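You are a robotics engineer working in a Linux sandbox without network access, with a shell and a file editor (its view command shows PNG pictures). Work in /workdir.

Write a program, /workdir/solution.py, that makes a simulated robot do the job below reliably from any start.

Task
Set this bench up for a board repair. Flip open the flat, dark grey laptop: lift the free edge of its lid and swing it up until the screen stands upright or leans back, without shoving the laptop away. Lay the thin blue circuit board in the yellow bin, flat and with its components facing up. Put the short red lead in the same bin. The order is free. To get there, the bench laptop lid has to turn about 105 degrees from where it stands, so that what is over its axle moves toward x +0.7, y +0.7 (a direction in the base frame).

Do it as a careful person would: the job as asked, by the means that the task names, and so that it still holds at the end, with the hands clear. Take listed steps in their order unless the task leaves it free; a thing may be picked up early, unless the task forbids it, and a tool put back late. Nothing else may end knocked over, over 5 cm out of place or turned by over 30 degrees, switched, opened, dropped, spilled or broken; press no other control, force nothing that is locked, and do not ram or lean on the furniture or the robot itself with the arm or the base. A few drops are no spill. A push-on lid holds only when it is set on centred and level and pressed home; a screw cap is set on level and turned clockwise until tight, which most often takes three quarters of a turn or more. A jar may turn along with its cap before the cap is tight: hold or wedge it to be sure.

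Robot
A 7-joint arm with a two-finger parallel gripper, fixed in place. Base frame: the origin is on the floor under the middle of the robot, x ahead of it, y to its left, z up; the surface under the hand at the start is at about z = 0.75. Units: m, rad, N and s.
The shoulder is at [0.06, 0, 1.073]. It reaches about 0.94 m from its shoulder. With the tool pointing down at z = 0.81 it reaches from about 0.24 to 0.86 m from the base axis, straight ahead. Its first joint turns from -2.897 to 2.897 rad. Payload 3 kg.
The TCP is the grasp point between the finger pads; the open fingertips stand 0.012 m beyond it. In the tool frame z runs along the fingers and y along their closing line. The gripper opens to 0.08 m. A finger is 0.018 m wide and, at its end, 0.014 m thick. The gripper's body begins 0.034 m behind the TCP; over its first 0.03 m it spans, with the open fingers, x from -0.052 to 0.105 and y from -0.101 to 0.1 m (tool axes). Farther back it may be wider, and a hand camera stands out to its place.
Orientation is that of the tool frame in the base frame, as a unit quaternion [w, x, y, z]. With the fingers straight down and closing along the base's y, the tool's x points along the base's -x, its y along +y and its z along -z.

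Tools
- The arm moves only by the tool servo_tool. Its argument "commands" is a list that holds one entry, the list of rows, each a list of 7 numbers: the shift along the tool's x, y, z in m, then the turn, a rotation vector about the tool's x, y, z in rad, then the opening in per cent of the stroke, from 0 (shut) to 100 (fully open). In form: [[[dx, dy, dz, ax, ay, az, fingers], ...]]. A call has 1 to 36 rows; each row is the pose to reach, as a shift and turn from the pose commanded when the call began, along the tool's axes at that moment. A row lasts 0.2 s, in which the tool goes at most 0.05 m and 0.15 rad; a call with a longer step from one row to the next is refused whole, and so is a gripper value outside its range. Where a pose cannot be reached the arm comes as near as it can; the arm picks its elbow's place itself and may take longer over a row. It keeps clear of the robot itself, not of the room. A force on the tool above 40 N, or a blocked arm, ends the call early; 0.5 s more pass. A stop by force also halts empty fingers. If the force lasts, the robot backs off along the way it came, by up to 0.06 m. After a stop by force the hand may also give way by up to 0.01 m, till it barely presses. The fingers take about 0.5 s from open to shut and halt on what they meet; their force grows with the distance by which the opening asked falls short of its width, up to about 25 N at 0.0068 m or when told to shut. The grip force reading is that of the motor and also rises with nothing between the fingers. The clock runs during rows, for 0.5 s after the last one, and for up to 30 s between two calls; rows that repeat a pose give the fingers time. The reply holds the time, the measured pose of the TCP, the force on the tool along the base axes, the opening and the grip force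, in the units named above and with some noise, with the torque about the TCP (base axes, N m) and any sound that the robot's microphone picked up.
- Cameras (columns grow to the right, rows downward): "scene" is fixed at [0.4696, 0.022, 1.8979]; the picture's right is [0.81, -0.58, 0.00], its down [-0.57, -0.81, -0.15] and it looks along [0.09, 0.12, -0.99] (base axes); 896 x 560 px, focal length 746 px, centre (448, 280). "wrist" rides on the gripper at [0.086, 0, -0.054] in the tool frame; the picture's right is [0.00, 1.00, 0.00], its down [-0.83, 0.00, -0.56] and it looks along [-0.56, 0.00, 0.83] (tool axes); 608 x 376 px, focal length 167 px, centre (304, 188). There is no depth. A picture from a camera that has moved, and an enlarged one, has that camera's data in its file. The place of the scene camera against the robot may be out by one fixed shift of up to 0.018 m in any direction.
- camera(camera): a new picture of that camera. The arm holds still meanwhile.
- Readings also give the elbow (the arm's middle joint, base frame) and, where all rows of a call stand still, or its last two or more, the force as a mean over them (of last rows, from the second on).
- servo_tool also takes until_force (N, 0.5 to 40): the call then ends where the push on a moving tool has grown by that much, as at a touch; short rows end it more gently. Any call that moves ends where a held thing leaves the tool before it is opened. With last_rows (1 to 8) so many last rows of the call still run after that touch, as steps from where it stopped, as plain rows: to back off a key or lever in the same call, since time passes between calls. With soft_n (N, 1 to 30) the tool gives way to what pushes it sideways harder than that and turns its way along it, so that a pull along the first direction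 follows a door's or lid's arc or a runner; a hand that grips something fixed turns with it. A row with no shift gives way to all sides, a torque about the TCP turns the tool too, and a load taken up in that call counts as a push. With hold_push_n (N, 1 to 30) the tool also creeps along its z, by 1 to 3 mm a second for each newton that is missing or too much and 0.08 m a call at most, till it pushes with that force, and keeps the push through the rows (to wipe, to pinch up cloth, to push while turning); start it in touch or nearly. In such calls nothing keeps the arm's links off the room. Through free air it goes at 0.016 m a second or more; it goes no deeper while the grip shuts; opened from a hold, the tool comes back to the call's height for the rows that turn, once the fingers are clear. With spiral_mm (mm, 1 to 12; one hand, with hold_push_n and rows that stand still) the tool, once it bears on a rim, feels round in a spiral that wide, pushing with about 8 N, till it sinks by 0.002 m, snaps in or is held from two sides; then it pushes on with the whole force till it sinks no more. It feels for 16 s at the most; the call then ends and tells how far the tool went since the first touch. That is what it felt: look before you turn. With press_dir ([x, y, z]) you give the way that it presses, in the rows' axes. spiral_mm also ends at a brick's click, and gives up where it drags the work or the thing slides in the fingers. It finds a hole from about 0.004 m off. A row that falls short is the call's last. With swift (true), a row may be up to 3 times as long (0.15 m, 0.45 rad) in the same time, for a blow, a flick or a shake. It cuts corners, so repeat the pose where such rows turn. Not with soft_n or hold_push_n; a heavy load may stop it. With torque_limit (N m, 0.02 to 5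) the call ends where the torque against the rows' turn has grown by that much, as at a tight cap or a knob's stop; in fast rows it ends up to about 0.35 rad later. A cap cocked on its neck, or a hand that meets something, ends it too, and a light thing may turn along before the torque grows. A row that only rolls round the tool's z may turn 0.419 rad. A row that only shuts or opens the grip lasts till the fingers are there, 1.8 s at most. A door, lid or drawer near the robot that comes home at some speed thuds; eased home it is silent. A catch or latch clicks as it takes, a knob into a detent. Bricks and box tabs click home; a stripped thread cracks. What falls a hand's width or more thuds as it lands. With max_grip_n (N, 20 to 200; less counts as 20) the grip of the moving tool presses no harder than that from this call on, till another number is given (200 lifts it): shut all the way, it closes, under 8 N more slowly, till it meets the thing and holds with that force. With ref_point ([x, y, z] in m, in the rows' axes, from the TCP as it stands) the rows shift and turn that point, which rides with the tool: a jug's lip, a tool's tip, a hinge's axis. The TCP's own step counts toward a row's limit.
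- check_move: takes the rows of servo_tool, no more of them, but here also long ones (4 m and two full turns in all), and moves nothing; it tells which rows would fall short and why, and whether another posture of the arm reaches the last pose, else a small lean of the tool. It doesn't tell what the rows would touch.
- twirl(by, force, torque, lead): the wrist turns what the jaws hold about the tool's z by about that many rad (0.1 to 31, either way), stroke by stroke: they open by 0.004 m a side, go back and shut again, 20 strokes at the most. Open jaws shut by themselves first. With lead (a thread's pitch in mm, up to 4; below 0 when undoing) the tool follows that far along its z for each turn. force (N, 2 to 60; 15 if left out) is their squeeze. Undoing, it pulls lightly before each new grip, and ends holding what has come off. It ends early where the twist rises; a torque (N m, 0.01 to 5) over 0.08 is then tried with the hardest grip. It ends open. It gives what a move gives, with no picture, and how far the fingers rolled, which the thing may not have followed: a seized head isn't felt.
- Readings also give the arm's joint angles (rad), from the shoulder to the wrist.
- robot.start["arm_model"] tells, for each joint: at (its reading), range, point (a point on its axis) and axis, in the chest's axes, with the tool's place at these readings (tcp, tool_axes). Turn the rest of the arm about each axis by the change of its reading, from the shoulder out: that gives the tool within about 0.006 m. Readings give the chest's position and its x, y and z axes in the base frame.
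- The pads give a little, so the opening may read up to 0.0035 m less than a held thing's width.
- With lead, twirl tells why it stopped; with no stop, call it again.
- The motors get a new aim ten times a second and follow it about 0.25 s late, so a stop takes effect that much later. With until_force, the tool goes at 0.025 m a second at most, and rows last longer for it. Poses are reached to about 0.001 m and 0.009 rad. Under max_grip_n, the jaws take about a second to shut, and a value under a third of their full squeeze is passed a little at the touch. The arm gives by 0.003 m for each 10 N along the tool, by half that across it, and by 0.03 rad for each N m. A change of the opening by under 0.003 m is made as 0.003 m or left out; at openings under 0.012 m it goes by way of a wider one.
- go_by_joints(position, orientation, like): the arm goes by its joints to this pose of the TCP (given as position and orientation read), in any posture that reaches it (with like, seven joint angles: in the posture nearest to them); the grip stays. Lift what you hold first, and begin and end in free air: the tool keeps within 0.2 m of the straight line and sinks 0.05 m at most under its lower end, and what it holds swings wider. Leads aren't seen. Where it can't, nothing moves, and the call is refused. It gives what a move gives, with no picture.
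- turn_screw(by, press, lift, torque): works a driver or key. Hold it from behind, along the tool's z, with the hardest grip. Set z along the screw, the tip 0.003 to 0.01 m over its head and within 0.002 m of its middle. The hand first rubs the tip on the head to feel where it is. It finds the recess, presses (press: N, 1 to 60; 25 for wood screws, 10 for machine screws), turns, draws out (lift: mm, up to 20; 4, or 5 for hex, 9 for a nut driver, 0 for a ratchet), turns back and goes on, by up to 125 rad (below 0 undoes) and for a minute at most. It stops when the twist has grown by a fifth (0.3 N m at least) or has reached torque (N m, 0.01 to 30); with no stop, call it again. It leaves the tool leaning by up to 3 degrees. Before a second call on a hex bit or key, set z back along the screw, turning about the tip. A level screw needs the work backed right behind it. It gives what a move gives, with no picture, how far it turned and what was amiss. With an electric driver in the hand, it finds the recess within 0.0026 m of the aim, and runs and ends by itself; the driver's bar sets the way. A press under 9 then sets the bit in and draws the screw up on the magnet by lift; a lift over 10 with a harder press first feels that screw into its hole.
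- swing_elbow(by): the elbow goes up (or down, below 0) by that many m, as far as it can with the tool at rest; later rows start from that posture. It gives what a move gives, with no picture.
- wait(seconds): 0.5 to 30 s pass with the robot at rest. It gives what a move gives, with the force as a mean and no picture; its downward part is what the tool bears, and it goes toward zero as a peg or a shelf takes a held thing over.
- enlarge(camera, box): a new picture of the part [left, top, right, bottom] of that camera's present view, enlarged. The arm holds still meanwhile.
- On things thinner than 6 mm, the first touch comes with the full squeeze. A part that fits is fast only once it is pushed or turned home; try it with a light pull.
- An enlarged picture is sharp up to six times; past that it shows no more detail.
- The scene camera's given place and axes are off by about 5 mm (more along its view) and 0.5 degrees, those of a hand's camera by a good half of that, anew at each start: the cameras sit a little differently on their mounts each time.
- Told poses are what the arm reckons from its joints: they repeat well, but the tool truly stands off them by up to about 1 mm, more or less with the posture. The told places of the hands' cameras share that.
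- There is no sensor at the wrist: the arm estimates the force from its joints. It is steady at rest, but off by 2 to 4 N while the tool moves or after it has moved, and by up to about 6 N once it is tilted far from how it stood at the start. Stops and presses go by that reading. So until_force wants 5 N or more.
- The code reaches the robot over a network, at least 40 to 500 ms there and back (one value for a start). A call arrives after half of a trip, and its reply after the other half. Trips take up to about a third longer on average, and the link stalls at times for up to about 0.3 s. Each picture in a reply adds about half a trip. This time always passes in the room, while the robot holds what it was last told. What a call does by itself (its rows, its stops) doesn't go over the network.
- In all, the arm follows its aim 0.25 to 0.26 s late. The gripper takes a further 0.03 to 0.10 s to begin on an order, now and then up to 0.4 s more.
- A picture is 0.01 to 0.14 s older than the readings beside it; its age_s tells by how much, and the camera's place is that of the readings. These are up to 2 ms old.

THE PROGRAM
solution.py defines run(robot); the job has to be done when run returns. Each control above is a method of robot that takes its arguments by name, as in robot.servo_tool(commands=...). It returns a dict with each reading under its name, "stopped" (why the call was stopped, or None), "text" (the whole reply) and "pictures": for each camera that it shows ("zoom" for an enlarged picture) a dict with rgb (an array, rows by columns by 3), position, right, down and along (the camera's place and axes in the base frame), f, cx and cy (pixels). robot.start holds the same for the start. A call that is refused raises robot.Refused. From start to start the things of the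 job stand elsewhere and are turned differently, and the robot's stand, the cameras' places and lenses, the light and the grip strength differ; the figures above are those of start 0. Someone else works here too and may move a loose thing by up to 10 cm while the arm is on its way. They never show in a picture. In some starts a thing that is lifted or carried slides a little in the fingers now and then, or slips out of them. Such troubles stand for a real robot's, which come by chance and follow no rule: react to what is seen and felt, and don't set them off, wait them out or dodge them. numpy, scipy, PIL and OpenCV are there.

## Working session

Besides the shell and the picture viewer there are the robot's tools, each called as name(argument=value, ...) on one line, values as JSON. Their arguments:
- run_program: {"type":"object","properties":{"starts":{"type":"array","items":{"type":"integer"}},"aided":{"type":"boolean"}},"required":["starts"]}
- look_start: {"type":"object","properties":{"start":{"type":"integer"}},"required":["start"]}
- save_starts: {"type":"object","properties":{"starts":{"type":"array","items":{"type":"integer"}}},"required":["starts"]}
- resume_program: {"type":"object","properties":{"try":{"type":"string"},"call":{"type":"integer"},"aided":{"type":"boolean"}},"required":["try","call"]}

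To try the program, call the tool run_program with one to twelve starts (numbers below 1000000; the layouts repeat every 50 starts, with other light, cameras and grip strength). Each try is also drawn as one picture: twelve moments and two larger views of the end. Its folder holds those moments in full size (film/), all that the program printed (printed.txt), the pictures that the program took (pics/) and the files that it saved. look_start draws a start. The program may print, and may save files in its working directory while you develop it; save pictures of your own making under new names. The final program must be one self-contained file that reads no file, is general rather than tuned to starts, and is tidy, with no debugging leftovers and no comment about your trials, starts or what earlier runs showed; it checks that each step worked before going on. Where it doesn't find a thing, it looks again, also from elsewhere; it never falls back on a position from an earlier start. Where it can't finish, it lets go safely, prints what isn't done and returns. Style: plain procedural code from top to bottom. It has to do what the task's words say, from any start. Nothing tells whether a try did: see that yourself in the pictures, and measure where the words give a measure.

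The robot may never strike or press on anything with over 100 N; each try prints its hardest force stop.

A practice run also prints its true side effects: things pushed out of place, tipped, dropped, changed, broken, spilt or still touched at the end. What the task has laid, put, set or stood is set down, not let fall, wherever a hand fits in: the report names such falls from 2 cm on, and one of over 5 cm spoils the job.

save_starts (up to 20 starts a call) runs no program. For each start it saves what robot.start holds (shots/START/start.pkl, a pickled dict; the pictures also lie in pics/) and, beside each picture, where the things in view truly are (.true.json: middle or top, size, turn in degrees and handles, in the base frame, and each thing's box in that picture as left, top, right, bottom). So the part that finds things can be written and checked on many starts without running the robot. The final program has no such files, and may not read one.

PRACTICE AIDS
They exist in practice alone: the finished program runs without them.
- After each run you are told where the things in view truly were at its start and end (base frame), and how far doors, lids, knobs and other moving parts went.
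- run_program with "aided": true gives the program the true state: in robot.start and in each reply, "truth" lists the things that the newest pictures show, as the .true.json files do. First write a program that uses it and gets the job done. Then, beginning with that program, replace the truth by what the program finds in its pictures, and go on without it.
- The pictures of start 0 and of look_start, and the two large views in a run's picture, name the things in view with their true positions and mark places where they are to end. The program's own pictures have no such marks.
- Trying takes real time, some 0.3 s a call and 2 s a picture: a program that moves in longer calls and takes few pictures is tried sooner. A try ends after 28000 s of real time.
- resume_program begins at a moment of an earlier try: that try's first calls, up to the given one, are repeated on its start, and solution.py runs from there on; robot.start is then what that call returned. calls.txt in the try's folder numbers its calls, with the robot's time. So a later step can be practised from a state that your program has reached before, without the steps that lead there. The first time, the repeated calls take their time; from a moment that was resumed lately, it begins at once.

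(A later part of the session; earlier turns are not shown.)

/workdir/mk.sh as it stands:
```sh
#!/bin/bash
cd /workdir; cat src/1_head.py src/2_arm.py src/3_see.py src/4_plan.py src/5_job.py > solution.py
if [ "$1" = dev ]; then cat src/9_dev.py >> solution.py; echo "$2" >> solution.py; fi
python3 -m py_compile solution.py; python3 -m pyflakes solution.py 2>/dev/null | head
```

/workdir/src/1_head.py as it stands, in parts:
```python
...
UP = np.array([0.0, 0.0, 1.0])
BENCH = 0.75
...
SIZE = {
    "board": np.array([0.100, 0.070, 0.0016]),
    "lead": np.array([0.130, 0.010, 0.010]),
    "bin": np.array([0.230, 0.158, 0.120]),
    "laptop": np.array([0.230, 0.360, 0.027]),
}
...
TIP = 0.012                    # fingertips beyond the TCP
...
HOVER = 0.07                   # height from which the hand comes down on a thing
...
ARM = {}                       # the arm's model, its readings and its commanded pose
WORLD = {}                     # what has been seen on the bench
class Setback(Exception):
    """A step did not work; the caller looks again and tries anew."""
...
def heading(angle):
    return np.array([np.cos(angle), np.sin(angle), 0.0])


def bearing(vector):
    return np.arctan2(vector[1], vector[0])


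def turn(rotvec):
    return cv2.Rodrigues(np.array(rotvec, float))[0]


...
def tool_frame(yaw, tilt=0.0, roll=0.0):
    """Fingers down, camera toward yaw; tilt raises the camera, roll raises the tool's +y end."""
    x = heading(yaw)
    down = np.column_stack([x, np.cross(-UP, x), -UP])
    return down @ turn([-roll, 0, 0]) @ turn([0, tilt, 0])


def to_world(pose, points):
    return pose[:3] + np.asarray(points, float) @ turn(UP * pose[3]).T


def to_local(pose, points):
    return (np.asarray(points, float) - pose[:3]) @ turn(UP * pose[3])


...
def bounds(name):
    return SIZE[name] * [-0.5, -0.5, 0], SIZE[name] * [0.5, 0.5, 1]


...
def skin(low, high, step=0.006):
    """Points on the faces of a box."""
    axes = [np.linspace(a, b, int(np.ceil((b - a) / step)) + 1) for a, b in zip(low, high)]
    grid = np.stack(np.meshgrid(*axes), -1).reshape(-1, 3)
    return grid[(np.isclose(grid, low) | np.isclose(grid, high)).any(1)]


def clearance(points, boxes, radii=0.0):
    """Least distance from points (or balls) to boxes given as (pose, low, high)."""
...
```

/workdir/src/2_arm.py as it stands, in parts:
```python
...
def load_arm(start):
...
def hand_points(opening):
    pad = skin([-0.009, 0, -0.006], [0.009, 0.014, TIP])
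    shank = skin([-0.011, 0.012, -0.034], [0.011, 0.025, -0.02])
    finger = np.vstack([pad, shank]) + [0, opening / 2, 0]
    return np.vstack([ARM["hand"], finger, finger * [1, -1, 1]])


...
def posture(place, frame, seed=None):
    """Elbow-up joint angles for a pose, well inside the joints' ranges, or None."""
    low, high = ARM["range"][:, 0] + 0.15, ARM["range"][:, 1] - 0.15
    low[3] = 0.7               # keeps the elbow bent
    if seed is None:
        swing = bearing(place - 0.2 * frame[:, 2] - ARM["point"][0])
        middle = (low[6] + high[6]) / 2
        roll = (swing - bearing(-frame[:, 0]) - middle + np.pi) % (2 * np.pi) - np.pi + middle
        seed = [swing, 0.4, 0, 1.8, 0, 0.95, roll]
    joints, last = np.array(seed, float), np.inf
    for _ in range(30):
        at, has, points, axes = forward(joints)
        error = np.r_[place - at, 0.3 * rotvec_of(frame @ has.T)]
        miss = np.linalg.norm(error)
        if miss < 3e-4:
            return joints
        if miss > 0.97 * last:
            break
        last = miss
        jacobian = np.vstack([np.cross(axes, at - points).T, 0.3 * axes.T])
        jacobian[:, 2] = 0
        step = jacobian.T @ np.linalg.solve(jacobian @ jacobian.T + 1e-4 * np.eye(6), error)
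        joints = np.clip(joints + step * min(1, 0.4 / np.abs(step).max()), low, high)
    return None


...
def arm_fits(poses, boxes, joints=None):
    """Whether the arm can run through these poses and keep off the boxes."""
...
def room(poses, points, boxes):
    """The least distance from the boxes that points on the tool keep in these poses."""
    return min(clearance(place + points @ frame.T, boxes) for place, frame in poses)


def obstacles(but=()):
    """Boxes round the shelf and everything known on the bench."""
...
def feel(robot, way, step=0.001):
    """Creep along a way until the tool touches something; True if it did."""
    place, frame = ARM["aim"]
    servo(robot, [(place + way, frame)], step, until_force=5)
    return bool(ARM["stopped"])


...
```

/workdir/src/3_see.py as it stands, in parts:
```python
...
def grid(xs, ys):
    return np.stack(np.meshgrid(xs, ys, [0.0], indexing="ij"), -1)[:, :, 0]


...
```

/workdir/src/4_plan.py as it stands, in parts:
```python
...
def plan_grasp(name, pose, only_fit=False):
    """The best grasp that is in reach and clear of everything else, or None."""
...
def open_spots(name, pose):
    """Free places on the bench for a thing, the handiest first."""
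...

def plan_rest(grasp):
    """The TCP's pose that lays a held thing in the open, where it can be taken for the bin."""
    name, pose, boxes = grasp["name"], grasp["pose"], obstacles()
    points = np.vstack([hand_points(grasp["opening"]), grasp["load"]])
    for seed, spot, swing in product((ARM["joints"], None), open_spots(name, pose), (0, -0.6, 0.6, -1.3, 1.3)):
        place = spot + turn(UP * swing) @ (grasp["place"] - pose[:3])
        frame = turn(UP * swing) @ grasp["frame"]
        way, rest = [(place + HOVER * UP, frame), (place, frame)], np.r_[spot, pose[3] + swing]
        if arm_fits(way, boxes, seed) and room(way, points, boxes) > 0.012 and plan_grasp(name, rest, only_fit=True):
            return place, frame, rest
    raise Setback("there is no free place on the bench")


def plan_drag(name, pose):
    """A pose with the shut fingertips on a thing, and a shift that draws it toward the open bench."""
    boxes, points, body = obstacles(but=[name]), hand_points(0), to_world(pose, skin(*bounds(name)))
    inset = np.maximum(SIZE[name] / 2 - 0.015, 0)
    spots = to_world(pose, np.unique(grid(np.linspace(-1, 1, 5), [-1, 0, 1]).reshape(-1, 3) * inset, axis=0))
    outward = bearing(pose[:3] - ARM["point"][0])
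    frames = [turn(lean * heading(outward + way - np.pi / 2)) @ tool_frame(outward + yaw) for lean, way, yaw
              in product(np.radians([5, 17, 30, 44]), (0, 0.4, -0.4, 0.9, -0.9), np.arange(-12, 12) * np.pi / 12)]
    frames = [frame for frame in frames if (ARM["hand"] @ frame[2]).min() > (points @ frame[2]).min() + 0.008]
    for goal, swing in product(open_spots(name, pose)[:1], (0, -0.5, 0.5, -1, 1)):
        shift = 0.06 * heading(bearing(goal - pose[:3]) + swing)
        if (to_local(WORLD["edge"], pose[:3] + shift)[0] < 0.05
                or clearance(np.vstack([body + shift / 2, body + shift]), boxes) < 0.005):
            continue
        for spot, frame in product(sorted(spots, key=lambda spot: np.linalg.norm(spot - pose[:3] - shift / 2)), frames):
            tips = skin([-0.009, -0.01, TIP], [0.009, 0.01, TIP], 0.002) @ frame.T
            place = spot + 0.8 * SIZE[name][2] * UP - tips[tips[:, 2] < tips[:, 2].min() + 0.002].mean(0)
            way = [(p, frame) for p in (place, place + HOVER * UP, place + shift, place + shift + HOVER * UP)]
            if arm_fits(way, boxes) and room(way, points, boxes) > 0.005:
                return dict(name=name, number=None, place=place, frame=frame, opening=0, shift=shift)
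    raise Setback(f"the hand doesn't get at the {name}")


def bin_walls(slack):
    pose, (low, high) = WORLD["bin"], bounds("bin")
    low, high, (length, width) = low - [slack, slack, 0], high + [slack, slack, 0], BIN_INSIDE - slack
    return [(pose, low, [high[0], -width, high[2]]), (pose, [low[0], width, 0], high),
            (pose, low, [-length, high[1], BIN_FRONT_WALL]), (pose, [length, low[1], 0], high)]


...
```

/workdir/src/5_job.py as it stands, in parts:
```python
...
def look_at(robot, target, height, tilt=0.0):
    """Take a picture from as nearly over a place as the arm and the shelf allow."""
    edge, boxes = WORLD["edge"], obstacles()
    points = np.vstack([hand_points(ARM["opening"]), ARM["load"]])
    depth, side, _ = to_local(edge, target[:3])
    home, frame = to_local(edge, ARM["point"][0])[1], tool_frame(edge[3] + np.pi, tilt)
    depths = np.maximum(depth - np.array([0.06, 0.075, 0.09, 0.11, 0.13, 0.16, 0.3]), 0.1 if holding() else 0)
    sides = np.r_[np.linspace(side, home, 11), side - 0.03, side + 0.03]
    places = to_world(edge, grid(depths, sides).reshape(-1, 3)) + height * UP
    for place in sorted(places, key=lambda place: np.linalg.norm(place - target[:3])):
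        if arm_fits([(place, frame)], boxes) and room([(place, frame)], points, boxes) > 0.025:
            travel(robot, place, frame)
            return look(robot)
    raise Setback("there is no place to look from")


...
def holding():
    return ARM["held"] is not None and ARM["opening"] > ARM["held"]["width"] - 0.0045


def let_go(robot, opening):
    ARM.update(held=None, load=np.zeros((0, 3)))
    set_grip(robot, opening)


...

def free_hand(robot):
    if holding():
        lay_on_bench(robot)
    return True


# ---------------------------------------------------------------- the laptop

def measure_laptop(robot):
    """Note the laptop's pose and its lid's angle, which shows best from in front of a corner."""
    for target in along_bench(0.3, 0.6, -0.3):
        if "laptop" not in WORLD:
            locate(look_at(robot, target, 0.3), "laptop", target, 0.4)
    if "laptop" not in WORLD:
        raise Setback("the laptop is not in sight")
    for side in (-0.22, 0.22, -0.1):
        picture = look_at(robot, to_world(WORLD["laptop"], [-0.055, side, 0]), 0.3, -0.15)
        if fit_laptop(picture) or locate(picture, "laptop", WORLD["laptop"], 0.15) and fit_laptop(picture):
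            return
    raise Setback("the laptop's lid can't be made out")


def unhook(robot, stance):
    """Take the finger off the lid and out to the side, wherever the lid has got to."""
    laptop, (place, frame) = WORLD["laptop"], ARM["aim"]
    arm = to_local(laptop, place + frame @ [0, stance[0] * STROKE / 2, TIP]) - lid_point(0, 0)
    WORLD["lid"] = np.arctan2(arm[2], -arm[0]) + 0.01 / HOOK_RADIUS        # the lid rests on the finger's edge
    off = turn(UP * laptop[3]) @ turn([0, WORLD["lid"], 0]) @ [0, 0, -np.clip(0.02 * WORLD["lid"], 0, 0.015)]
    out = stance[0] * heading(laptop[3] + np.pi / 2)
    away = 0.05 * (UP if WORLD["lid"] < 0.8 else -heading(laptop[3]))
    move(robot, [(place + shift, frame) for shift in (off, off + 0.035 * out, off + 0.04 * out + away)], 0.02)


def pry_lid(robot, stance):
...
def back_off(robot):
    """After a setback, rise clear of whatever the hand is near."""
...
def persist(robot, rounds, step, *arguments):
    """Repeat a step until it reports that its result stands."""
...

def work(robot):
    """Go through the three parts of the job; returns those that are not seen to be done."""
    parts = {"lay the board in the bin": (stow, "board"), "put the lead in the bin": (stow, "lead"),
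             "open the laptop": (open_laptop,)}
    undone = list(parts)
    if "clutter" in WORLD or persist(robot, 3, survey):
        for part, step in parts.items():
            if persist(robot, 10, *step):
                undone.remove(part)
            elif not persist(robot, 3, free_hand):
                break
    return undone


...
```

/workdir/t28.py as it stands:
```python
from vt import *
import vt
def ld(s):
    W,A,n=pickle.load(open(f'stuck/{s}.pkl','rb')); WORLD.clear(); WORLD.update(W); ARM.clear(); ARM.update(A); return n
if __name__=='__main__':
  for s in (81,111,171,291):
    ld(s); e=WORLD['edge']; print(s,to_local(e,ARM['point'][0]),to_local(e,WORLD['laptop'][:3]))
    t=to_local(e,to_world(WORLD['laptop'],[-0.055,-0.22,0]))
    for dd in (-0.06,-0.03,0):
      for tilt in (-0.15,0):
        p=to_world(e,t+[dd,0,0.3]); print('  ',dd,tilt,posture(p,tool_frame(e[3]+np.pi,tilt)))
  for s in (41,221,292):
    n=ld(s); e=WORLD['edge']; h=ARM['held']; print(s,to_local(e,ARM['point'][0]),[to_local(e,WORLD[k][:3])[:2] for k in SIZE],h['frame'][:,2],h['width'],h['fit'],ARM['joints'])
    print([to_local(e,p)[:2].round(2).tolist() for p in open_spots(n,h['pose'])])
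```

```bash
cd /workdir && python3 - <<'EOF'
s=open('src/4_plan.py').read()
a=s.index("def plan_drag"); b=s.index("def bin_walls")
s=s[:a]+'''def plan_drag(name, pose):
    """A pose with the shut fingertips on a thing, and a shift that draws it toward the open bench."""
    boxes = obstacles(but=[name, "bin"]) + bin_walls(0)
    points, body = hand_points(0), to_world(pose, skin(*bounds(name)))
    outward, toward = bearing(pose[:3] - ARM["point"][0]), bearing(open_spots(name, pose)[0] - pose[:3])
    shifts = [0.06 * heading(toward + swing) for swing in (0, -0.5, 0.5, -1, 1, -1.5, 1.5)]
    shifts = [shift for shift in shifts if to_local(WORLD["edge"], pose[:3] + shift)[0] > 0.05
              and clearance(np.vstack([body + shift / 2, body + shift]), boxes) > 0.005]
    inset = np.maximum(SIZE[name] / 2 - 0.015, 0)
    spots = to_world(pose, np.unique(grid(np.linspace(-1, 1, 5), [-1, 0, 1]).reshape(-1, 3) * inset, axis=0))
    spots = sorted(spots, key=lambda spot: np.linalg.norm(spot - pose[:3] - 0.03 * heading(toward)))
    leans, ways = np.radians([5, 17, 30, 44]), (0, 0.4, -0.4, 0.9, -0.9, 1.4, -1.4, 1.8, -1.8)
    frames = [turn(lean * heading(outward + way - np.pi / 2)) @ tool_frame(outward + yaw)
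              for lean, way, yaw in product(leans, ways, np.arange(-12, 12) * np.pi / 12)]
    frames = [frame for frame in frames if (ARM["hand"] @ frame[2]).min() > (points @ frame[2]).min() + 0.008]
    for spot, frame in product(spots, frames):
        tips = skin([-0.009, -0.01, TIP], [0.009, 0.01, TIP], 0.002) @ frame.T
        place = spot + 0.8 * SIZE[name][2] * UP - tips[tips[:, 2] < tips[:, 2].min() + 0.002].mean(0)
        if not lands_clear(place, frame, points, boxes, 0.005):
            continue
        for shift in shifts:
            if lands_clear(place + shift, frame, points, boxes, 0.005):
                return dict(name=name, number=None, place=place, frame=frame, opening=0, shift=shift)
    raise Setback(f"the hand doesn't get at the {name}")


'''+s[b:]
s=s.replace('''        way, rest = [(place + HOVER * UP, frame), (place, frame)], np.r_[spot, pose[3] + swing]
        if arm_fits(way, boxes, seed) and room(way, points, boxes) > 0.012 and plan_grasp(name, rest, only_fit=True):
''','''        rest = np.r_[spot, pose[3] + swing]
        if lands_clear(place, frame, points, boxes, 0.012, seed) and plan_grasp(name, rest, only_fit=True):
''')
s=s.replace('''def plan_rest(grasp):''','''def lands_clear(place, frame, points, boxes, margin, joints=None):
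    """Whether the hand can come straight down to a pose, and its points keep a margin from the boxes."""
    way = [(place + HOVER * UP, frame), (place, frame)]
    return arm_fits(way, boxes, joints) and room(way, points, boxes) > margin


def plan_rest(grasp):''')
open('src/4_plan.py','w').write(s)

s=open('src/5_job.py').read()
s=s.replace('''    depths = np.maximum(depth - np.array([0.06, 0.075, 0.09, 0.11, 0.13, 0.16, 0.3]), 0.1 if holding() else 0)
    sides = np.r_[np.linspace(side, home, 11), side - 0.03, side + 0.03]
    places = to_world(edge, grid(depths, sides).reshape(-1, 3)) + height * UP
    for place in sorted(places, key=lambda place: np.linalg.norm(place - target[:3])):
        if arm_fits''','''    depths = np.maximum(depth - np.array([0.06, 0.075, 0.09, 0.11, 0.13, 0.16, 0.3]), 0.1 if holding() else 0)
    sides = np.r_[np.linspace(side, home, 11), side - 0.03, side + 0.03]
    spots = to_world(edge, grid(depths, sides).reshape(-1, 3))
    for farther, spot in product((0, 0.04, 0.1), sorted(spots, key=lambda spot: np.linalg.norm(spot - target[:3]))):
        place = spot + farther * heading(edge[3]) + height * UP
        if arm_fits''')
a=s.index("def free_hand"); b=s.index("# ---------------------------------------------------------------- the laptop")
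s=s[:a]+s[b:]
a=s.index("def work(robot)")
s=s[:a]+'''def free_hand(robot):
    """Lay a thing that is still held on the bench, at worst straight under the hand."""
    if holding():
        persist(robot, 1, lay_on_bench)
    if holding():
        feel(robot, (BENCH - ARM["place"][2]) * UP, 0.004)
        WORLD[ARM["held"]["name"]] = np.r_[ARM["place"][:2], BENCH, 0]
        let_go(robot, ARM["held"]["opening"])
        back_off(robot)


def work(robot):
    """Go through the three parts of the job; returns those that are not seen to be done."""
    parts = {"lay the board in the bin": (stow, "board"), "put the lead in the bin": (stow, "lead"),
             "open the laptop": (open_laptop,)}
    undone = list(parts)
    if "clutter" in WORLD or persist(robot, 3, survey):
        for part, step in parts.items():
            if persist(robot, 10, *step):
                undone.remove(part)
            free_hand(robot)
    return undone


def run(robot):
    WORLD.clear()
    WORLD.update(missed=[], slid=[], fallen=set(), pries=0, lid=0.0)
    load_arm(robot.start)
    work(robot)
    undone = work(robot)           # the second pass sees that it all still holds, and mends what doesn't
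    undone += [f"set the {name} down (it slipped and lies where it fell)" for name in sorted(WORLD["fallen"])]
    print("Not done: " + ", ".join(undone) + "." if undone else "The bench is set up.")
'''
open('src/5_job.py','w').write(s)
EOF
./mk.sh; cat > t29.py <<'EOF'
from t28 import *
for s in (5,179,11,101,281,305,181,247,254,331,378):
    n=ld(s); t=time.time()
    try: r=plan_drag(n,WORLD[n]); print(s,r['frame'][:,2],r['shift']@turn(UP*WORLD['edge'][3]),time.time()-t)
    except Setback as x: print(s,x,time.time()-t)
EOF
python3 t29.py; for s in 5 179 247 254 41 221 292 81 111 171 291; do python3 fuzz.py $s $s; done
```

```text
5 [ 0.2706  0.1107 -0.9563] [-0.0599 -0.0039  0.    ] 0.6898558139801025
179 [ 0.2477  0.1553 -0.9563] [-0.0572  0.0181  0.    ] 0.679567813873291
11 the hand doesn't get at the lead 2.733074426651001
101 the hand doesn't get at the board 7.607010126113892
281 the hand doesn't get at the lead 2.8003218173980713
305 the hand doesn't get at the lead 1.1089580059051514
181 the hand doesn't get at the lead 1.4531798362731934
247 [-0.127   0.4836 -0.866 ] [-0.0478 -0.0362  0.    ] 0.9041774272918701
254 [-0.2461  0.4352 -0.866 ] [-0.0567 -0.0196  0.    ] 0.7195284366607666
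331 [-0.0569  0.4968 -0.866 ] [-0.0575 -0.0171  0.    ] 0.6113772392272949
378 the hand doesn't get at the lead 1.2723736763000488
5 ok 84 19s ['moved board', 'drag'] {"Setback: the hand doesn't get at the lead hover_over>plan_drag": 1}
179 ok 103 15s ['moved lead', 'drag'] {'Setback: the lead is not where it was seen hover_over': 1}
247 ok 267 29s ['drag'] {'Setback: slipped out lay_in_bin>approach_bin>f_hold': 4}
254 ok 146 17s ['moved board', 'moved lead', 'drag'] {'Setback: slipped out lay_in_bin>approach_bin>f_hold': 1}
41 ok 77 9s ['moved bin'] {}
221 ok 75 8s [] {}
292 ok 74 9s [] {}
81 ok 59 9s [] {}
111 ok 77 9s ['moved board'] {}
171 ok 62 9s [] {}
291 ok 67 9s ['moved board'] {}
```

```bash
cd /workdir && python3 fuzz.py 247 247 v | cut -c1-150; python3 fuzz.py 5 5 v | cut -c1-150; (timeout 3000 python3 fuzz.py 400 649 > f0.txt 2>&1 &  timeout 3000 python3 fuzz.py 650 899 > f1.txt 2>&1; wait) > /dev/null 2>&1 &
```

```text
    stow board [ 0.1315 -0.139   0.    ]
    pick board False [ 0.0356  0.3891 -0.9205] [ 0.3155  0.5358 -0.022   2.1564  0.9515  0.4745 -2.0465]
    stow board [ 0.1219 -0.209   0.    ]
    pick board True [-0.0537  0.0445 -0.9976] [0.1915 0.6565 0.0132 1.9122 0.0799 0.6183 0.8276]
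    slid
    slip
    stow board [ 0.1237 -0.2233  0.    ]
    pick board True [-0.0551  0.0428 -0.9976] [0.1674 0.6735 0.0207 1.8788 0.066  0.6368 0.7899]
    slip
    Setback: slipped out ['persist', 'f_stow', 'stow', 'lay_in_bin', 'approach_bin', 'f_hold'] [0.4221 0.2861 0.0101 2.2623 0.3175 0.737  0.8223]
    stow board [ 0.1334 -0.2253  0.    ]
    pick board True [-0.0646  0.0263 -0.9976] [0.177  0.6713 0.0145 1.8796 0.0478 0.6499 0.5359]
    slip
    Setback: slipped out ['persist', 'f_stow', 'stow', 'lay_in_bin', 'approach_bin', 'f_hold'] [ 0.3255  0.183  -0.0077  2.4785 -0.6363  0.3878 -1.598
    stow board [ 0.1342 -0.2152  0.    ]
    pick board True [-0.0643  0.0271 -0.9976] [0.2014 0.6628 0.0044 1.896  0.0617 0.6412 0.5531]
    slip
    Setback: slipped out ['persist', 'f_stow', 'stow', 'lay_in_bin', 'approach_bin', 'f_hold'] [ 0.3179  0.1803 -0.0035  2.4825 -0.6398  0.3872 -1.595
    stow board [ 0.1462 -0.2063  0.    ]
    pick board False [ 0.0489 -0.0497 -0.9976] [ 0.2343  0.6869  0.004   1.8774 -0.1207  0.5445 -2.0088]
    slip
    stow board [ 0.1272 -0.2091  0.    ]
    pick board True [-0.0499  0.0487 -0.9976] [0.1935 0.6725 0.0158 1.8827 0.082  0.627  0.9115]
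    slid
    stow board [ 0.1213 -0.209   0.    ]
    pick board True [-0.0497  0.0489 -0.9976] [0.1961 0.6614 0.0059 1.9037 0.0937 0.6176 0.9003]
    slid
    stow board [ 0.1214 -0.2093  0.    ]
    pick board True [-0.0496  0.0491 -0.9976] [ 0.205   0.6653 -0.0036  1.8963  0.1037  0.6214  0.8972]
    stow board [ 0.2546 -0.0028  0.004 ]
    stow lead [ 0.3529 -0.11    0.    ]
    drag
    stow lead [ 0.3054 -0.1466  0.    ]
    pick lead False [-0.1166  0.2311 -0.9659] [ 0.3115  1.0086 -0.0017  1.2491  0.3212  0.9508 -1.924 ]
    stow lead [ 0.1821 -0.2391  0.    ]
    pick lead True [ 0.0315 -0.0623 -0.9976] [ 0.1281  0.8269 -0.0148  1.6089 -0.0867  0.6837 -1.8539]
    slid
    stow lead [ 0.1819 -0.2401  0.    ]
    pick lead True [ 0.0313 -0.0623 -0.9976] [ 0.1065  0.8263  0.0065  1.6096 -0.1113  0.6844 -1.8395]
    slid
    stow lead [ 0.1818 -0.2402  0.    ]
    pick lead True [ 0.0314 -0.0623 -0.9976] [ 0.0957  0.8253  0.0199  1.6116 -0.1268  0.6842 -1.8315]
    slid
    stow lead [ 0.1809 -0.2395  0.    ]
    pick lead True [ 0.0312 -0.0624 -0.9976] [ 0.0902  0.8231  0.023   1.6159 -0.1307  0.6823 -1.8289]
    slip
    Setback: slipped out ['persist', 'f_stow', 'stow', 'lay_in_bin', 'approach_bin', 'f_hold'] [ 0.3348  0.231   0.0097  2.4022 -0.5977  0.3869 -1.731
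    stow lead [ 0.1566 -0.23    0.    ]
    pick lead True [ 0.0394 -0.0576 -0.9976] [ 0.1146  0.7681 -0.0132  1.725  -0.0904  0.6173 -1.9925]
    stow lead [ 0.2173 -0.0114  0.004 ]
    stow board [ 0.2546 -0.0028  0.004 ]
    stow lead [ 0.2173 -0.0114  0.004 ]
    The bench is set up. [] [ 0.5691 -0.5373 -0.0239  2.6965  0.0313  0.8368 -0.2589]
247 ok 267 28s ['drag'] {'Setback: slipped out lay_in_bin>approach_bin>f_hold': 4}
    stow board [ 0.1086 -0.2617  0.    ]
    moved board
    pick board True [-0.0519  0.0466 -0.9976] [0.0934 0.9597 0.0142 1.3328 0.0511 0.8967 0.8003]
    stow board [ 0.3064 -0.0041  0.004 ]
    stow lead [ 0.2053 -0.0514  0.    ]
    Setback: the hand doesn't get at the lead ['persist', 'f_stow', 'stow', 'hover_over', 'plan_drag'] [ 0.3412  0.1995  0.0109  2.0862 -0.0029  0.856
    stow lead [ 0.2053 -0.0514  0.    ]
    drag
    stow lead [ 0.1454 -0.0549  0.    ]
    pick lead False [-0.1477  0.2126 -0.9659] [ 0.2533  0.6762 -0.0163  1.8635  0.3841  0.7354 -2.2414]
    stow lead [ 0.0893 -0.0594  0.    ]
    pick lead True [ 0.0397 -0.0573 -0.9976] [ 0.2324  0.5091 -0.0098  2.2303 -0.1621  0.3807 -1.8033]
    stow lead [ 0.2664 -0.0118  0.004 ]
    stow board [ 0.3064 -0.0041  0.004 ]
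    stow lead [ 0.2664 -0.0118  0.004 ]
    The bench is set up. [] [ 0.4995 -0.2997  0.      2.4936  0.058   0.8045 -0.3212]
5 ok 84 19s ['moved board', 'drag'] {"Setback: the hand doesn't get at the lead hover_over>plan_drag": 1}
```

```bash
cd /workdir; sleep 20; while pgrep -f "python3 fuzz.py [0-9]" >/dev/null; do sleep 5; done; cat f0.txt f1.txt | wc -l
```

```text
Still running in the background as job /tmp/bash_jobs.1000/37968885572d (pid 8441).
```

```bash
cd /workdir && for i in $(seq 110); do [ $(cat f0.txt f1.txt | wc -l) -ge 500 ] && break; sleep 5; done; cat f0.txt f1.txt | wc -l; grep -h -e FAIL -e hit -e "fell short" -e route -e reach f0.txt f1.txt | cut -c1-260; cat f0.txt f1.txt | grep -o "Setback[^:]*:[^:]*" | sort | uniq -c
```

```text
344
403 ok 102 9s ['moved board'] {'Setback: the arm fell short lay_on_bench>move': 1}
484 FAIL 344 25s ['moved bin'] {'Not done: put the lead in the bin. ': 1}
507 FAIL 11 3s ['board inbinframe [-0.213 -0.249] 167 gaps [0.153, 0.346, 0.16] r 0.88'] {'Setback: there is no free place on the bench lay_on_bench>plan_rest': 3}
518 FAIL 38 11s ['lead inbinframe [-0.012 -0.099] 2 gaps [0.013, 0.21, 0.36] r 0.87'] {"Setback: the hand doesn't get at the lead hover_over>plan_drag": 3}
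679 FAIL 24 11s ['moved board', 'lead inbinframe [ 0.057 -0.13 ] 177 gaps [0.043, 0.238, 0.345] r 0.90'] {"Setback: the hand doesn't get at the lead hover_over>plan_drag": 3}
683 FAIL 31 13s ['moved bin', ('hit', 'bin', 'go approach_bin'), 'moved lead', 'lead inbinframe [ 0.088 -0.284] 52 gaps [0.151, 0.398, 0.108] r 0.96'] {"Setback: the hand doesn't get at the lead hover_over>plan_drag": 3}
688 ok 65 10s ['moved bin', ('hit', 'bin', 'go approach_bin'), 'moved lead'] {}
714 FAIL 45 10s ['moved board', 'moved lead', 'lead inbinframe [ 0.056 -0.282] 12 gaps [0.185, 0.401, 0.182] r 0.99'] {"Setback: the hand doesn't get at the lead hover_over>plan_drag": 3}
801 FAIL 350 77s ['moved lead'] {'Setback: slipped out lay_in_bin>approach_bin>f_hold': 7, "Setback: the hand doesn't get at the lead hover_over>plan_drag": 9, 'Setback: there is no clear route hover_over>travel>plan_route': 11, 'Not done: lay the board in the
     59 Setback: slipped out lay_in_bin>approach_bin>f_hold'
      1 Setback: the arm fell short lay_on_bench>move'
      9 Setback: the board is not where it was seen hover_over'
      6 Setback: the hand doesn't get at the lead hover_over>plan_drag"
      2 Setback: the lead is not where it was seen hover_over'
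      1 Setback: there is no clear route hover_over>travel>plan_route'
      1 Setback: there is no free place on the bench lay_on_bench>plan_rest'
```

```bash
cd /workdir && python3 fuzz.py 484 484 v | cut -c1-150 | head -16;  python3 fuzz.py 801 801 v | cut -c1-190 | head -50; python3 fuzz.py 403 403 v | cut -c1-190 | head -12; python3 - <<'EOF'
from t28 import *
for s in (507,):
    n=ld(s); e=WORLD['edge']; h=ARM['held']; print(s,to_local(e,ARM['point'][0]),[to_local(e,WORLD[k][:3])[:2] for k in SIZE],h['frame'][:,2],h['width'],h['fit'],ARM['joints'])
EOF
```

```text
    stow board [ 0.0946 -0.1171  0.    ]
    pick board True [-0.0315 -0.0622 -0.9976] [ 1.02    0.7398  0.0074  1.7457 -0.0155  0.7258 -0.0646]
    moved bin
    stow board [0.3652 0.0288 0.004 ]
    stow lead [ 0.1015 -0.2687  0.    ]
    pick lead True [ 0.0236 -0.0657 -0.9976] [ 0.7936  1.0943  0.0031  1.0872 -0.0783  0.992  -1.0767]
    stow lead [ 0.0934 -0.1153  0.    ]
    pick lead True [ 0.0237 -0.0656 -0.9976] [ 0.9469  0.7514  0.0016  1.7365 -0.0915  0.6954 -0.8979]
    stow lead [ 0.0943 -0.1168  0.    ]
    pick lead True [ 0.0236 -0.0656 -0.9976] [ 0.9538  0.753  -0.0054  1.7333 -0.0837  0.6967 -0.9005]
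    stow lead [ 0.0938 -0.1184  0.    ]
    pick lead True [ 0.0243 -0.0654 -0.9976] [ 0.9542  0.7572 -0.0082  1.7255 -0.0811  0.6996 -0.9148]
    stow lead [ 0.0937 -0.1176  0.    ]
    pick lead True [ 0.0239 -0.0655 -0.9976] [ 0.9231  0.7548  0.0253  1.73   -0.117   0.6993 -0.8879]
    stow lead [ 0.094  -0.1169  0.    ]
    pick lead True [ 0.0237 -0.0656 -0.9976] [ 0.9353  0.7539  0.0115  1.7317 -0.1021  0.6979 -0.8946]
    stow board [ 0.1238 -0.101   0.    ]
    pick board False [-0.0409 -0.0565 -0.9976] [ 0.1584  0.3849 -0.0196  2.4405 -0.1196  0.367  -0.6906]
    slip
    stow board [ 0.1024 -0.1722  0.    ]
    pick board True [ 0.0501 -0.0486 -0.9976] [ 0.0111  0.4224 -0.0192  2.4079 -0.1553  0.2638 -2.2288]
    slid
    stow board [ 0.0889 -0.212   0.    ]
    pick board True [ 0.05   -0.0487 -0.9976] [-0.0736  0.4547 -0.0068  2.344  -0.1446  0.2919 -2.3118]
    slid
    stow board [ 0.0892 -0.2095  0.    ]
    pick board True [ 0.0496 -0.0491 -0.9976] [-0.0842  0.4503  0.0038  2.3524 -0.1639  0.289  -2.2861]
    slid
    slip
    stow board [ 0.097  -0.1215  0.    ]
    pick board True [ 0.037  -0.0591 -0.9976] [ 0.0791  0.3468 -0.0267  2.5521 -0.2454  0.2152 -1.8373]
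    slip
    Setback: slipped out ['persist', 'f_stow', 'stow', 'lay_in_bin', 'approach_bin', 'f_hold'] [ 0.1868 -0.0253 -0.0023  2.7753 -0.8067  0.2855 -1.5453]
    stow board [ 0.1151 -0.1239  0.    ]
    pick board True [ 0.0531 -0.0452 -0.9976] [ 0.1017  0.3883 -0.0216  2.4767 -0.1808  0.2308 -2.1796]
    slip
    Setback: slipped out ['persist', 'f_stow', 'stow', 'lay_in_bin', 'approach_bin', 'f_hold'] [ 0.177  -0.0251  0.0048  2.7749 -0.806   0.2857 -1.5451]
    stow board [ 0.1085 -0.0765  0.    ]
    pick board False [-0.026  -0.0647 -0.9976] [ 0.1541  0.3603  0.0064  2.4927 -0.1922  0.3302 -0.845 ]
    stow board [ 0.0889 -0.2092  0.    ]
    pick board True [ 0.0647 -0.0261 -0.9976] [-0.0904  0.4742  0.0217  2.3116 -0.1094  0.2909 -2.725 ]
    slip
    Setback: slipped out ['persist', 'f_stow', 'stow', 'lay_in_bin', 'approach_bin', 'f_hold'] [ 0.1549 -0.0176  0.0236  2.7667 -0.8035  0.2821 -1.5613]
    stow board [ 0.0917 -0.2266  0.    ]
    pick board True [ 0.0674 -0.0181 -0.9976] [-0.099   0.5051  0.0194  2.2506 -0.0699  0.3178 -2.8958]
    slip
    Setback: slipped out ['persist', 'f_stow', 'stow', 'lay_in_bin', 'approach_bin', 'f_hold'] [ 0.2005 -0.0177 -0.019   2.7662 -0.804   0.2846 -1.5556]
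    stow board [ 0.0814 -0.0309  0.    ]
    pick board True [ 0.0545 -0.0435 -0.9976] [ 0.1932  0.2682 -0.0325  2.7213 -0.3879  0.1137 -1.9218]
    slip
    Setback: slipped out ['persist', 'f_stow', 'stow', 'lay_in_bin', 'approach_bin', 'f_hold'] [ 0.1494 -0.0209  0.0294  2.7706 -0.8043  0.2829 -1.5558]
    stow lead [ 0.3799 -0.3713  0.    ]
    moved lead
    Setback: the hand doesn't get at the lead ['persist', 'f_stow', 'stow', 'hover_over', 'plan_drag'] [ 0.0498  1.1829 -0.0075  0.8833  0.6007  0.8876 -1.3859]
    stow lead [ 0.4122 -0.4181  0.    ]
    Setback: there is no clear route ['persist', 'f_stow', 'stow', 'hover_over', 'travel', 'plan_route'] [ 0.0656  0.9536  0.0277  0.8582 -0.0232  1.3299 -0.6951]
    stow lead [ 0.4122 -0.4181  0.    ]
    Setback: the hand doesn't get at the lead ['persist', 'f_stow', 'stow', 'hover_over', 'plan_drag'] [ 0.0668  0.9493  0.0277  0.8658 -0.0232  1.3267 -0.6938]
    stow lead [ 0.4122 -0.4181  0.    ]
    Setback: there is no clear route ['persist', 'f_stow', 'stow', 'hover_over', 'travel', 'plan_route'] [ 0.0652  0.9522  0.0277  0.8606 -0.0232  1.3288 -0.6955]
    stow lead [ 0.4122 -0.4181  0.    ]
    Setback: the hand doesn't get at the lead ['persist', 'f_stow', 'stow', 'hover_over', 'plan_drag'] [ 0.0637  0.9374  0.0277  0.887  -0.023   1.3175 -0.6965]
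    stow lead [ 0.4122 -0.4181  0.    ]
    Setback: there is no clear route ['persist', 'f_stow', 'stow', 'hover_over', 'travel', 'plan_route'] [ 0.0641  0.9515  0.0277  0.8619 -0.0232  1.3283 -0.6966]
    stow lead [ 0.4122 -0.4181  0.    ]
    Setback: the hand doesn't get at the lead ['persist', 'f_stow', 'stow', 'hover_over', 'plan_drag'] [ 0.0673  0.9506  0.0278  0.8635 -0.0232  1.3276 -0.6933]
    stow board [ 0.1061 -0.0308  0.    ]
    moved board
    pick board False [ 0.3758  0.3298 -0.866 ] [ 0.6818  0.6303  0.0093  2.2977 -0.0351 -0.31    0.0038]
    Setback: the arm fell short ['persist', 'f_stow', 'stow', 'lay_on_bench', 'move'] [ 0.2658  0.5981  0.1702  2.1222 -1.9311  0.241   2.0769]
    stow board [0.1519 0.0166 0.    ]
    stow board [ 0.0914 -0.0295  0.    ]
    pick board False [-0.0179 -0.0674 -0.9976] [ 0.6402  0.4684 -0.0154  2.275  -0.085   0.4537 -0.6069]
    stow board [ 0.0918 -0.0292  0.    ]
    pick board True [-0.0658 -0.0232 -0.9976] [0.6094 0.4283 0.0001 2.3494 0.0444 0.4315 0.2302]
    stow board [ 0.3344 -0.0029  0.004 ]
    stow lead [ 0.043  -0.3853  0.    ]
    pick lead True [-0.0632 -0.0295 -0.9976] [-0.0669  0.6896  0.0146  1.8496 -0.0686  0.6651 -0.4368]
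507 [-0.3318  0.386   0.323 ] [array([ 0.1563, -0.2766]), array([ 0.1159, -0.1477]), array([ 0.3345, -0.0017]), array([0.1732, 0.2889])] [ 0.4539 -0.5258 -0.7193] 0.022 False [-0.113  1.198  0.042  0.922 -0.986  0.653 -1.691]
```

```bash
cd /workdir && for i in $(seq 110); do [ $(cat f0.txt f1.txt | wc -l) -ge 500 ] && break; sleep 5; done; cat f0.txt f1.txt | wc -l; grep -h -e FAIL -e hit -e "fell short" -e route -e reach f0.txt f1.txt | cut -c1-260; cat exp_drag.py; cat exp_br.py
```

```text
476
403 ok 102 9s ['moved board'] {'Setback: the arm fell short lay_on_bench>move': 1}
484 FAIL 344 25s ['moved bin'] {'Not done: put the lead in the bin. ': 1}
507 FAIL 11 3s ['board inbinframe [-0.213 -0.249] 167 gaps [0.153, 0.346, 0.16] r 0.88'] {'Setback: there is no free place on the bench lay_on_bench>plan_rest': 3}
518 FAIL 38 11s ['lead inbinframe [-0.012 -0.099] 2 gaps [0.013, 0.21, 0.36] r 0.87'] {"Setback: the hand doesn't get at the lead hover_over>plan_drag": 3}
578 FAIL 8 28s ['moved board', 'board inbinframe [-0.17  -0.331] 55 gaps [0.199, 0.401, 0.063] r 0.99'] {"Setback: the hand doesn't get at the board hover_over>plan_drag": 3}
595 FAIL 40 12s ['lead inbinframe [ 0.066 -0.147] 126 gaps [0.013, 0.216, 0.29] r 0.90'] {"Setback: the hand doesn't get at the lead hover_over>plan_drag": 3}
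604 FAIL 44 19s ['moved board', 'moved bin', 'lead inbinframe [-0.077 -0.161] 92 gaps [0.017, 0.211, 0.247] r 0.89'] {"Setback: the hand doesn't get at the lead hover_over>plan_drag": 3}
618 FAIL 47 10s ['moved board', 'moved lead', 'lead inbinframe [ 0.141 -0.185] 38 gaps [0.095, 0.337, 0.272] r 0.96'] {"Setback: the hand doesn't get at the lead hover_over>plan_drag": 3}
679 FAIL 24 11s ['moved board', 'lead inbinframe [ 0.057 -0.13 ] 177 gaps [0.043, 0.238, 0.345] r 0.90'] {"Setback: the hand doesn't get at the lead hover_over>plan_drag": 3}
683 FAIL 31 13s ['moved bin', ('hit', 'bin', 'go approach_bin'), 'moved lead', 'lead inbinframe [ 0.088 -0.284] 52 gaps [0.151, 0.398, 0.108] r 0.96'] {"Setback: the hand doesn't get at the lead hover_over>plan_drag": 3}
688 ok 65 10s ['moved bin', ('hit', 'bin', 'go approach_bin'), 'moved lead'] {}
714 FAIL 45 10s ['moved board', 'moved lead', 'lead inbinframe [ 0.056 -0.282] 12 gaps [0.185, 0.401, 0.182] r 0.99'] {"Setback: the hand doesn't get at the lead hover_over>plan_drag": 3}
801 FAIL 350 77s ['moved lead'] {'Setback: slipped out lay_in_bin>approach_bin>f_hold': 7, "Setback: the hand doesn't get at the lead hover_over>plan_drag": 9, 'Setback: there is no clear route hover_over>travel>plan_route': 11, 'Not done: lay the board in the
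829 FAIL 23 11s ['lead inbinframe [ 0.05  -0.152] 156 gaps [0.042, 0.237, 0.327] r 0.92'] {"Setback: the hand doesn't get at the lead hover_over>plan_drag": 3}
838 FAIL 24 11s ['lead inbinframe [ 0.083 -0.154] 46 gaps [0.027, 0.268, 0.279] r 0.91'] {"Setback: the hand doesn't get at the lead hover_over>plan_drag": 3}
844 FAIL 24 16s ['lead inbinframe [-0.023 -0.167] 135 gaps [0.038, 0.235, 0.267] r 0.92'] {"Setback: the hand doesn't get at the lead hover_over>plan_drag": 3}
851 FAIL 8 27s ['moved board', 'board inbinframe [-0.17  -0.242] 40 gaps [0.111, 0.313, 0.151] r 0.98'] {"Setback: the hand doesn't get at the board hover_over>plan_drag": 3}
860 FAIL 132 26s ['moved board', 'lead inbinframe [-0.039 -0.104] 175 gaps [0.015, 0.214, 0.358] r 0.77'] {'Setback: slipped out lay_in_bin>approach_bin>f_hold': 4, "Setback: the hand doesn't get at the lead hover_over>plan_drag": 3}
_pg=plan_grasp; _dr=drag; DRAGGED=[]
def plan_grasp(name,pose,only_fit=False):
    return _pg(name,pose,only_fit) if name in DRAGGED else None
def drag(robot,touch):
    n=touch['name']; a=_T()[n]; _dr(robot,touch); look(robot); DRAGGED.append(n)
    print(n,'shift',touch['shift'],'moved',_T()[n]-a,'tool z',touch['frame'][:,2],'at',to_local(a,touch['place']),'dir rel',np.degrees(bearing(touch['shift'])-a[3])%360)
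open_laptop=lambda robot: True
# force: bin "moved" at the first approach, first pry misses, first swing stops half way
_se2=settle; ONCE=set()
def _first(k):
    if k in ONCE: return False
    ONCE.add(k); return True
def settle(p,n,pose,doubt):
    import sys
    r=_se(p,n,pose,doubt)
    if sys._getframe(1).f_code.co_name=='approach_bin' and _first('bin'+ARM['held']['name']): return r[0],0.0
    return r
_sw=swing_lid
def swing_lid(robot,stance):
    global LID_GOAL
    g=LID_GOAL
    if _first('swing'): LID_GOAL=np.radians(35)
    elif _first('swing2'): LID_GOAL=np.radians(65)
    elif _first('swing3'): LID_GOAL=np.radians(92)
    try: _sw(robot,stance)
    finally: LID_GOAL=g
```

```bash
cd /workdir && cat > t30.py <<'EOF'
from t28 import *
import vt,sys
base=vt.src
def variant(name,*reps):
    s=base
    for a,b in reps:
        assert a in s,a
        s=s.replace(a,b)
    G={}; exec(s,G); out=[]; t=time.time()
    for k in (11,281,305,181,378,518,595,604,618,679,829,838,844,860):
        n=ld(k); G['WORLD'].update(WORLD); G['ARM'].update(ARM)
        try: G['plan_drag'](n,WORLD[n]); out.append(k)
        except G['Setback']: pass
    print(name,out,round(time.time()-t),flush=True)
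el=("low[3] = 0.7 ","low[3] = 0.55 ")
ins=("SIZE[name] / 2 - 0.015","SIZE[name] / 2 - 0.008")
fine=("np.radians([5, 17, 30, 44])","np.radians([5, 17, 24, 30, 37, 44, 52])")
yaw=("np.arange(-12, 12) * np.pi / 12","np.arange(-24, 24) * np.pi / 24")
mar=("boxes, 0.005)","boxes, 0.003)")
hov=("way = [(place + HOVER * UP, frame), (place, frame)]","way = [(place, frame)]")
if sys.argv[1]=='0':
  variant('elbow',el); variant('inset',ins); variant('fine',fine); variant('yaw',yaw); variant('mar',mar); variant('hov',hov)
else: variant('all',el,ins,fine,yaw,mar)
EOF
python3 t30.py 0 & python3 t30.py 1; wait
```

```text
elbow [604, 838] 59
inset [604] 55
all [604, 679, 838, 844, 860] 125
fine [604, 838] 45
yaw [] 54
mar [] 25
hov [829] 21
```

```bash
cd /workdir && pkill -f "fuzz.py" ; sed -i 's/np.radians(\[5, 17, 30, 44\])/np.radians([5, 17, 24, 30, 37, 44])/' src/4_plan.py && ./mk.sh dev "$(cat exp_drag.py)"
```

```text
(no output)
```

run_program(starts=[53,59,65,76], aided=true)

```text
start 53: the program ran to its end; ended at 177 s after 106 calls; force stops 0; side effects: none; picture: runs/027_start53/film.png
truly, at the start (base frame, m): bench laptop lid middle [0.402, 0.458, 0.774], turned to -0.0 degrees (shut 0.0, open 125.0); motor driver board middle [0.604, 0.066, 0.756], turned 122.0 degrees; yellow parts bin 901 top [0.72, 0.366, 0.754], turned -37.0 degrees; red spliced lead middle [0.918, 0.259, 0.755], turned 22.0 degrees; bench laptop middle [0.402, 0.458, 0.759], turned -45.0 degrees
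truly, at the end (base frame, m): bench laptop lid middle [0.402, 0.458, 0.774], turned to -0.0 degrees (shut 0.0, open 125.0); motor driver board middle [0.727, 0.363, 0.76], turned 143.0 degrees; yellow parts bin 901 top [0.72, 0.366, 0.754], turned -37.0 degrees; red spliced lead middle [0.678, 0.313, 0.759], turned -38.0 degrees; yellow parts bin middle [0.72, 0.366, 0.81], turned -37.0 degrees; bench laptop middle [0.402, 0.458, 0.759], turned -45.0 degrees; blue parts bin middle [1.079, 0.278, 1.11], turned -44.0 degrees
truly, parts that move: bench laptop lid turns from 0 (shut) to 125 (open) degrees: -0 at the start, -0 to -0 on the way, -0 at the end
board shift [0.0118 0.0588 0.    ] moved [0.011 0.057 0.    0.   ] tool z [ 0.0865  0.0105 -0.9962] at [ 0.0178 -0.0189  0.0132] dir rel 316.6157109265314
lead shift [-0.0188 -0.057   0.    ] moved [ 0.    -0.001  0.     0.   ] tool z [ 0.3896  0.1168 -0.9135] at [-0.0475 -0.0002  0.0224] dir rel 229.77883790542464
The bench is set up.

start 59: the program ran to its end; ended at 194 s after 124 calls; force stops 0; side effects: none; picture: runs/027_start59/film.png
truly, at the start (base frame, m): bench laptop lid middle [0.274, 0.462, 0.774], turned to -0.0 degrees (shut 0.0, open 125.0); motor driver board middle [0.423, 0.131, 0.756], turned -145.0 degrees; yellow parts bin 901 top [0.592, 0.37, 0.754], turned -37.0 degrees; red spliced lead middle [0.516, 0.221, 0.755], turned -56.0 degrees; bench laptop middle [0.274, 0.462, 0.759], turned -45.0 degrees
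truly, at the end (base frame, m): bench laptop lid middle [0.274, 0.462, 0.774], turned to -0.0 degrees (shut 0.0, open 125.0); motor driver board middle [0.599, 0.368, 0.76], turned 143.0 degrees; yellow parts bin 901 top [0.592, 0.37, 0.754], turned -37.0 degrees; red spliced lead middle [0.555, 0.314, 0.759], turned -37.0 degrees; yellow parts bin middle [0.592, 0.37, 0.81], turned -37.0 degrees; bench laptop middle [0.274, 0.462, 0.759], turned -45.0 degrees; red wire spool middle [0.354, 0.707, 0.783], turned -45.0 degrees
truly, parts that move: bench laptop lid turns from 0 (shut) to 125 (open) degrees: -0 at the start, -0 to -0 on the way, -0 at the end
board shift [ 0.0517 -0.0305  0.    ] moved [ 0.052  -0.029   0.     -0.0349] tool z [ 0.0638  0.0594 -0.9962] at [-0.0161  0.0187  0.0133] dir rel 114.46367887436155
lead shift [-0.0371 -0.0472  0.    ] moved [-0.028 -0.037  0.     0.   ] tool z [ 0.0784  0.0381 -0.9962] at [-0.001  -0.0022  0.02  ] dir rel 287.86051082167415
The bench is set up.

start 65: the program ran to its end; ended at 158 s after 100 calls; force stops 0; side effects: none; picture: runs/027_start65/film.png
truly, at the start (base frame, m): bench laptop lid middle [0.48, 0.326, 0.774], turned to -0.0 degrees (shut 0.0, open 125.0); motor driver board middle [0.61, 0.025, 0.756], turned 26.0 degrees; yellow parts bin 901 top [0.798, 0.234, 0.754], turned -37.0 degrees; red spliced lead middle [0.892, 0.091, 0.755], turned 15.0 degrees
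truly, at the end (base frame, m): bench laptop lid middle [0.48, 0.326, 0.774], turned to -0.0 degrees (shut 0.0, open 125.0); motor driver board middle [0.806, 0.232, 0.76], turned 142.0 degrees; yellow parts bin 901 top [0.798, 0.234, 0.754], turned -37.0 degrees; red spliced lead middle [0.76, 0.178, 0.759], turned 143.0 degrees; yellow parts bin middle [0.798, 0.234, 0.81], turned -37.0 degrees; blue parts bin middle [1.079, 0.278, 1.11], turned -44.0 degrees; bench laptop middle [0.48, 0.326, 0.759], turned -45.0 degrees
truly, parts that move: bench laptop lid turns from 0 (shut) to 125 (open) degrees: -0 at the start, -0 to -0 on the way, -0 at the end
board shift [ 0.059 -0.011  0.   ] moved [ 0.057 -0.01   0.     0.   ] tool z [ 0.0871  0.0039 -0.9962] at [ 0.034  -0.0003  0.0132] dir rel 323.47118642522537
lead shift [-0.0467 -0.0377  0.    ] moved [-0.047 -0.037  0.     0.   ] tool z [ 0.0866  0.0095 -0.9962] at [-0.0244  0.0004  0.02  ] dir rel 203.928759571833
The bench is set up.

start 76: the program ran to its end; ended at 177 s after 111 calls; force stops 0; side effects: none; picture: runs/027_start76/film.png
truly, at the start (base frame, m): bench laptop lid middle [0.294, 0.35, 0.774], turned to -0.0 degrees (shut 0.0, open 125.0); motor driver board middle [0.484, 0.107, 0.756], turned -75.0 degrees; yellow parts bin 901 top [0.612, 0.258, 0.754], turned -37.0 degrees; red spliced lead middle [0.614, 0.038, 0.755], turned -102.0 degrees
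truly, at the end (base frame, m): bench laptop lid middle [0.294, 0.35, 0.774], turned to -0.0 degrees (shut 0.0, open 125.0); motor driver board middle [0.594, 0.237, 0.76], turned -37.0 degrees; yellow parts bin 901 top [0.612, 0.258, 0.754], turned -37.0 degrees; red spliced lead middle [0.558, 0.187, 0.759], turned 142.0 degrees; yellow parts bin middle [0.612, 0.258, 0.81], turned -37.0 degrees; bench laptop middle [0.294, 0.35, 0.759], turned -45.0 degrees
truly, parts that move: bench laptop lid turns from 0 (shut) to 125 (open) degrees: -0 at the start, -0 to -0 on the way, -0 at the end
board shift [ 0.0425 -0.0423  0.    ] moved [ 0.042 -0.042  0.     0.   ] tool z [ 0.0845  0.0212 -0.9962] at [0.0009 0.019  0.0132] dir rel 30.12133623183792
Setback: the board is not where it was seen
lead shift [ 0.0196 -0.0567  0.    ] moved [ 0.02  -0.056  0.     0.   ] tool z [ 0.0869  0.006  -0.9962] at [ 0.0252 -0.0016  0.02  ] dir rel 31.032331348139735
The bench is set up.
```

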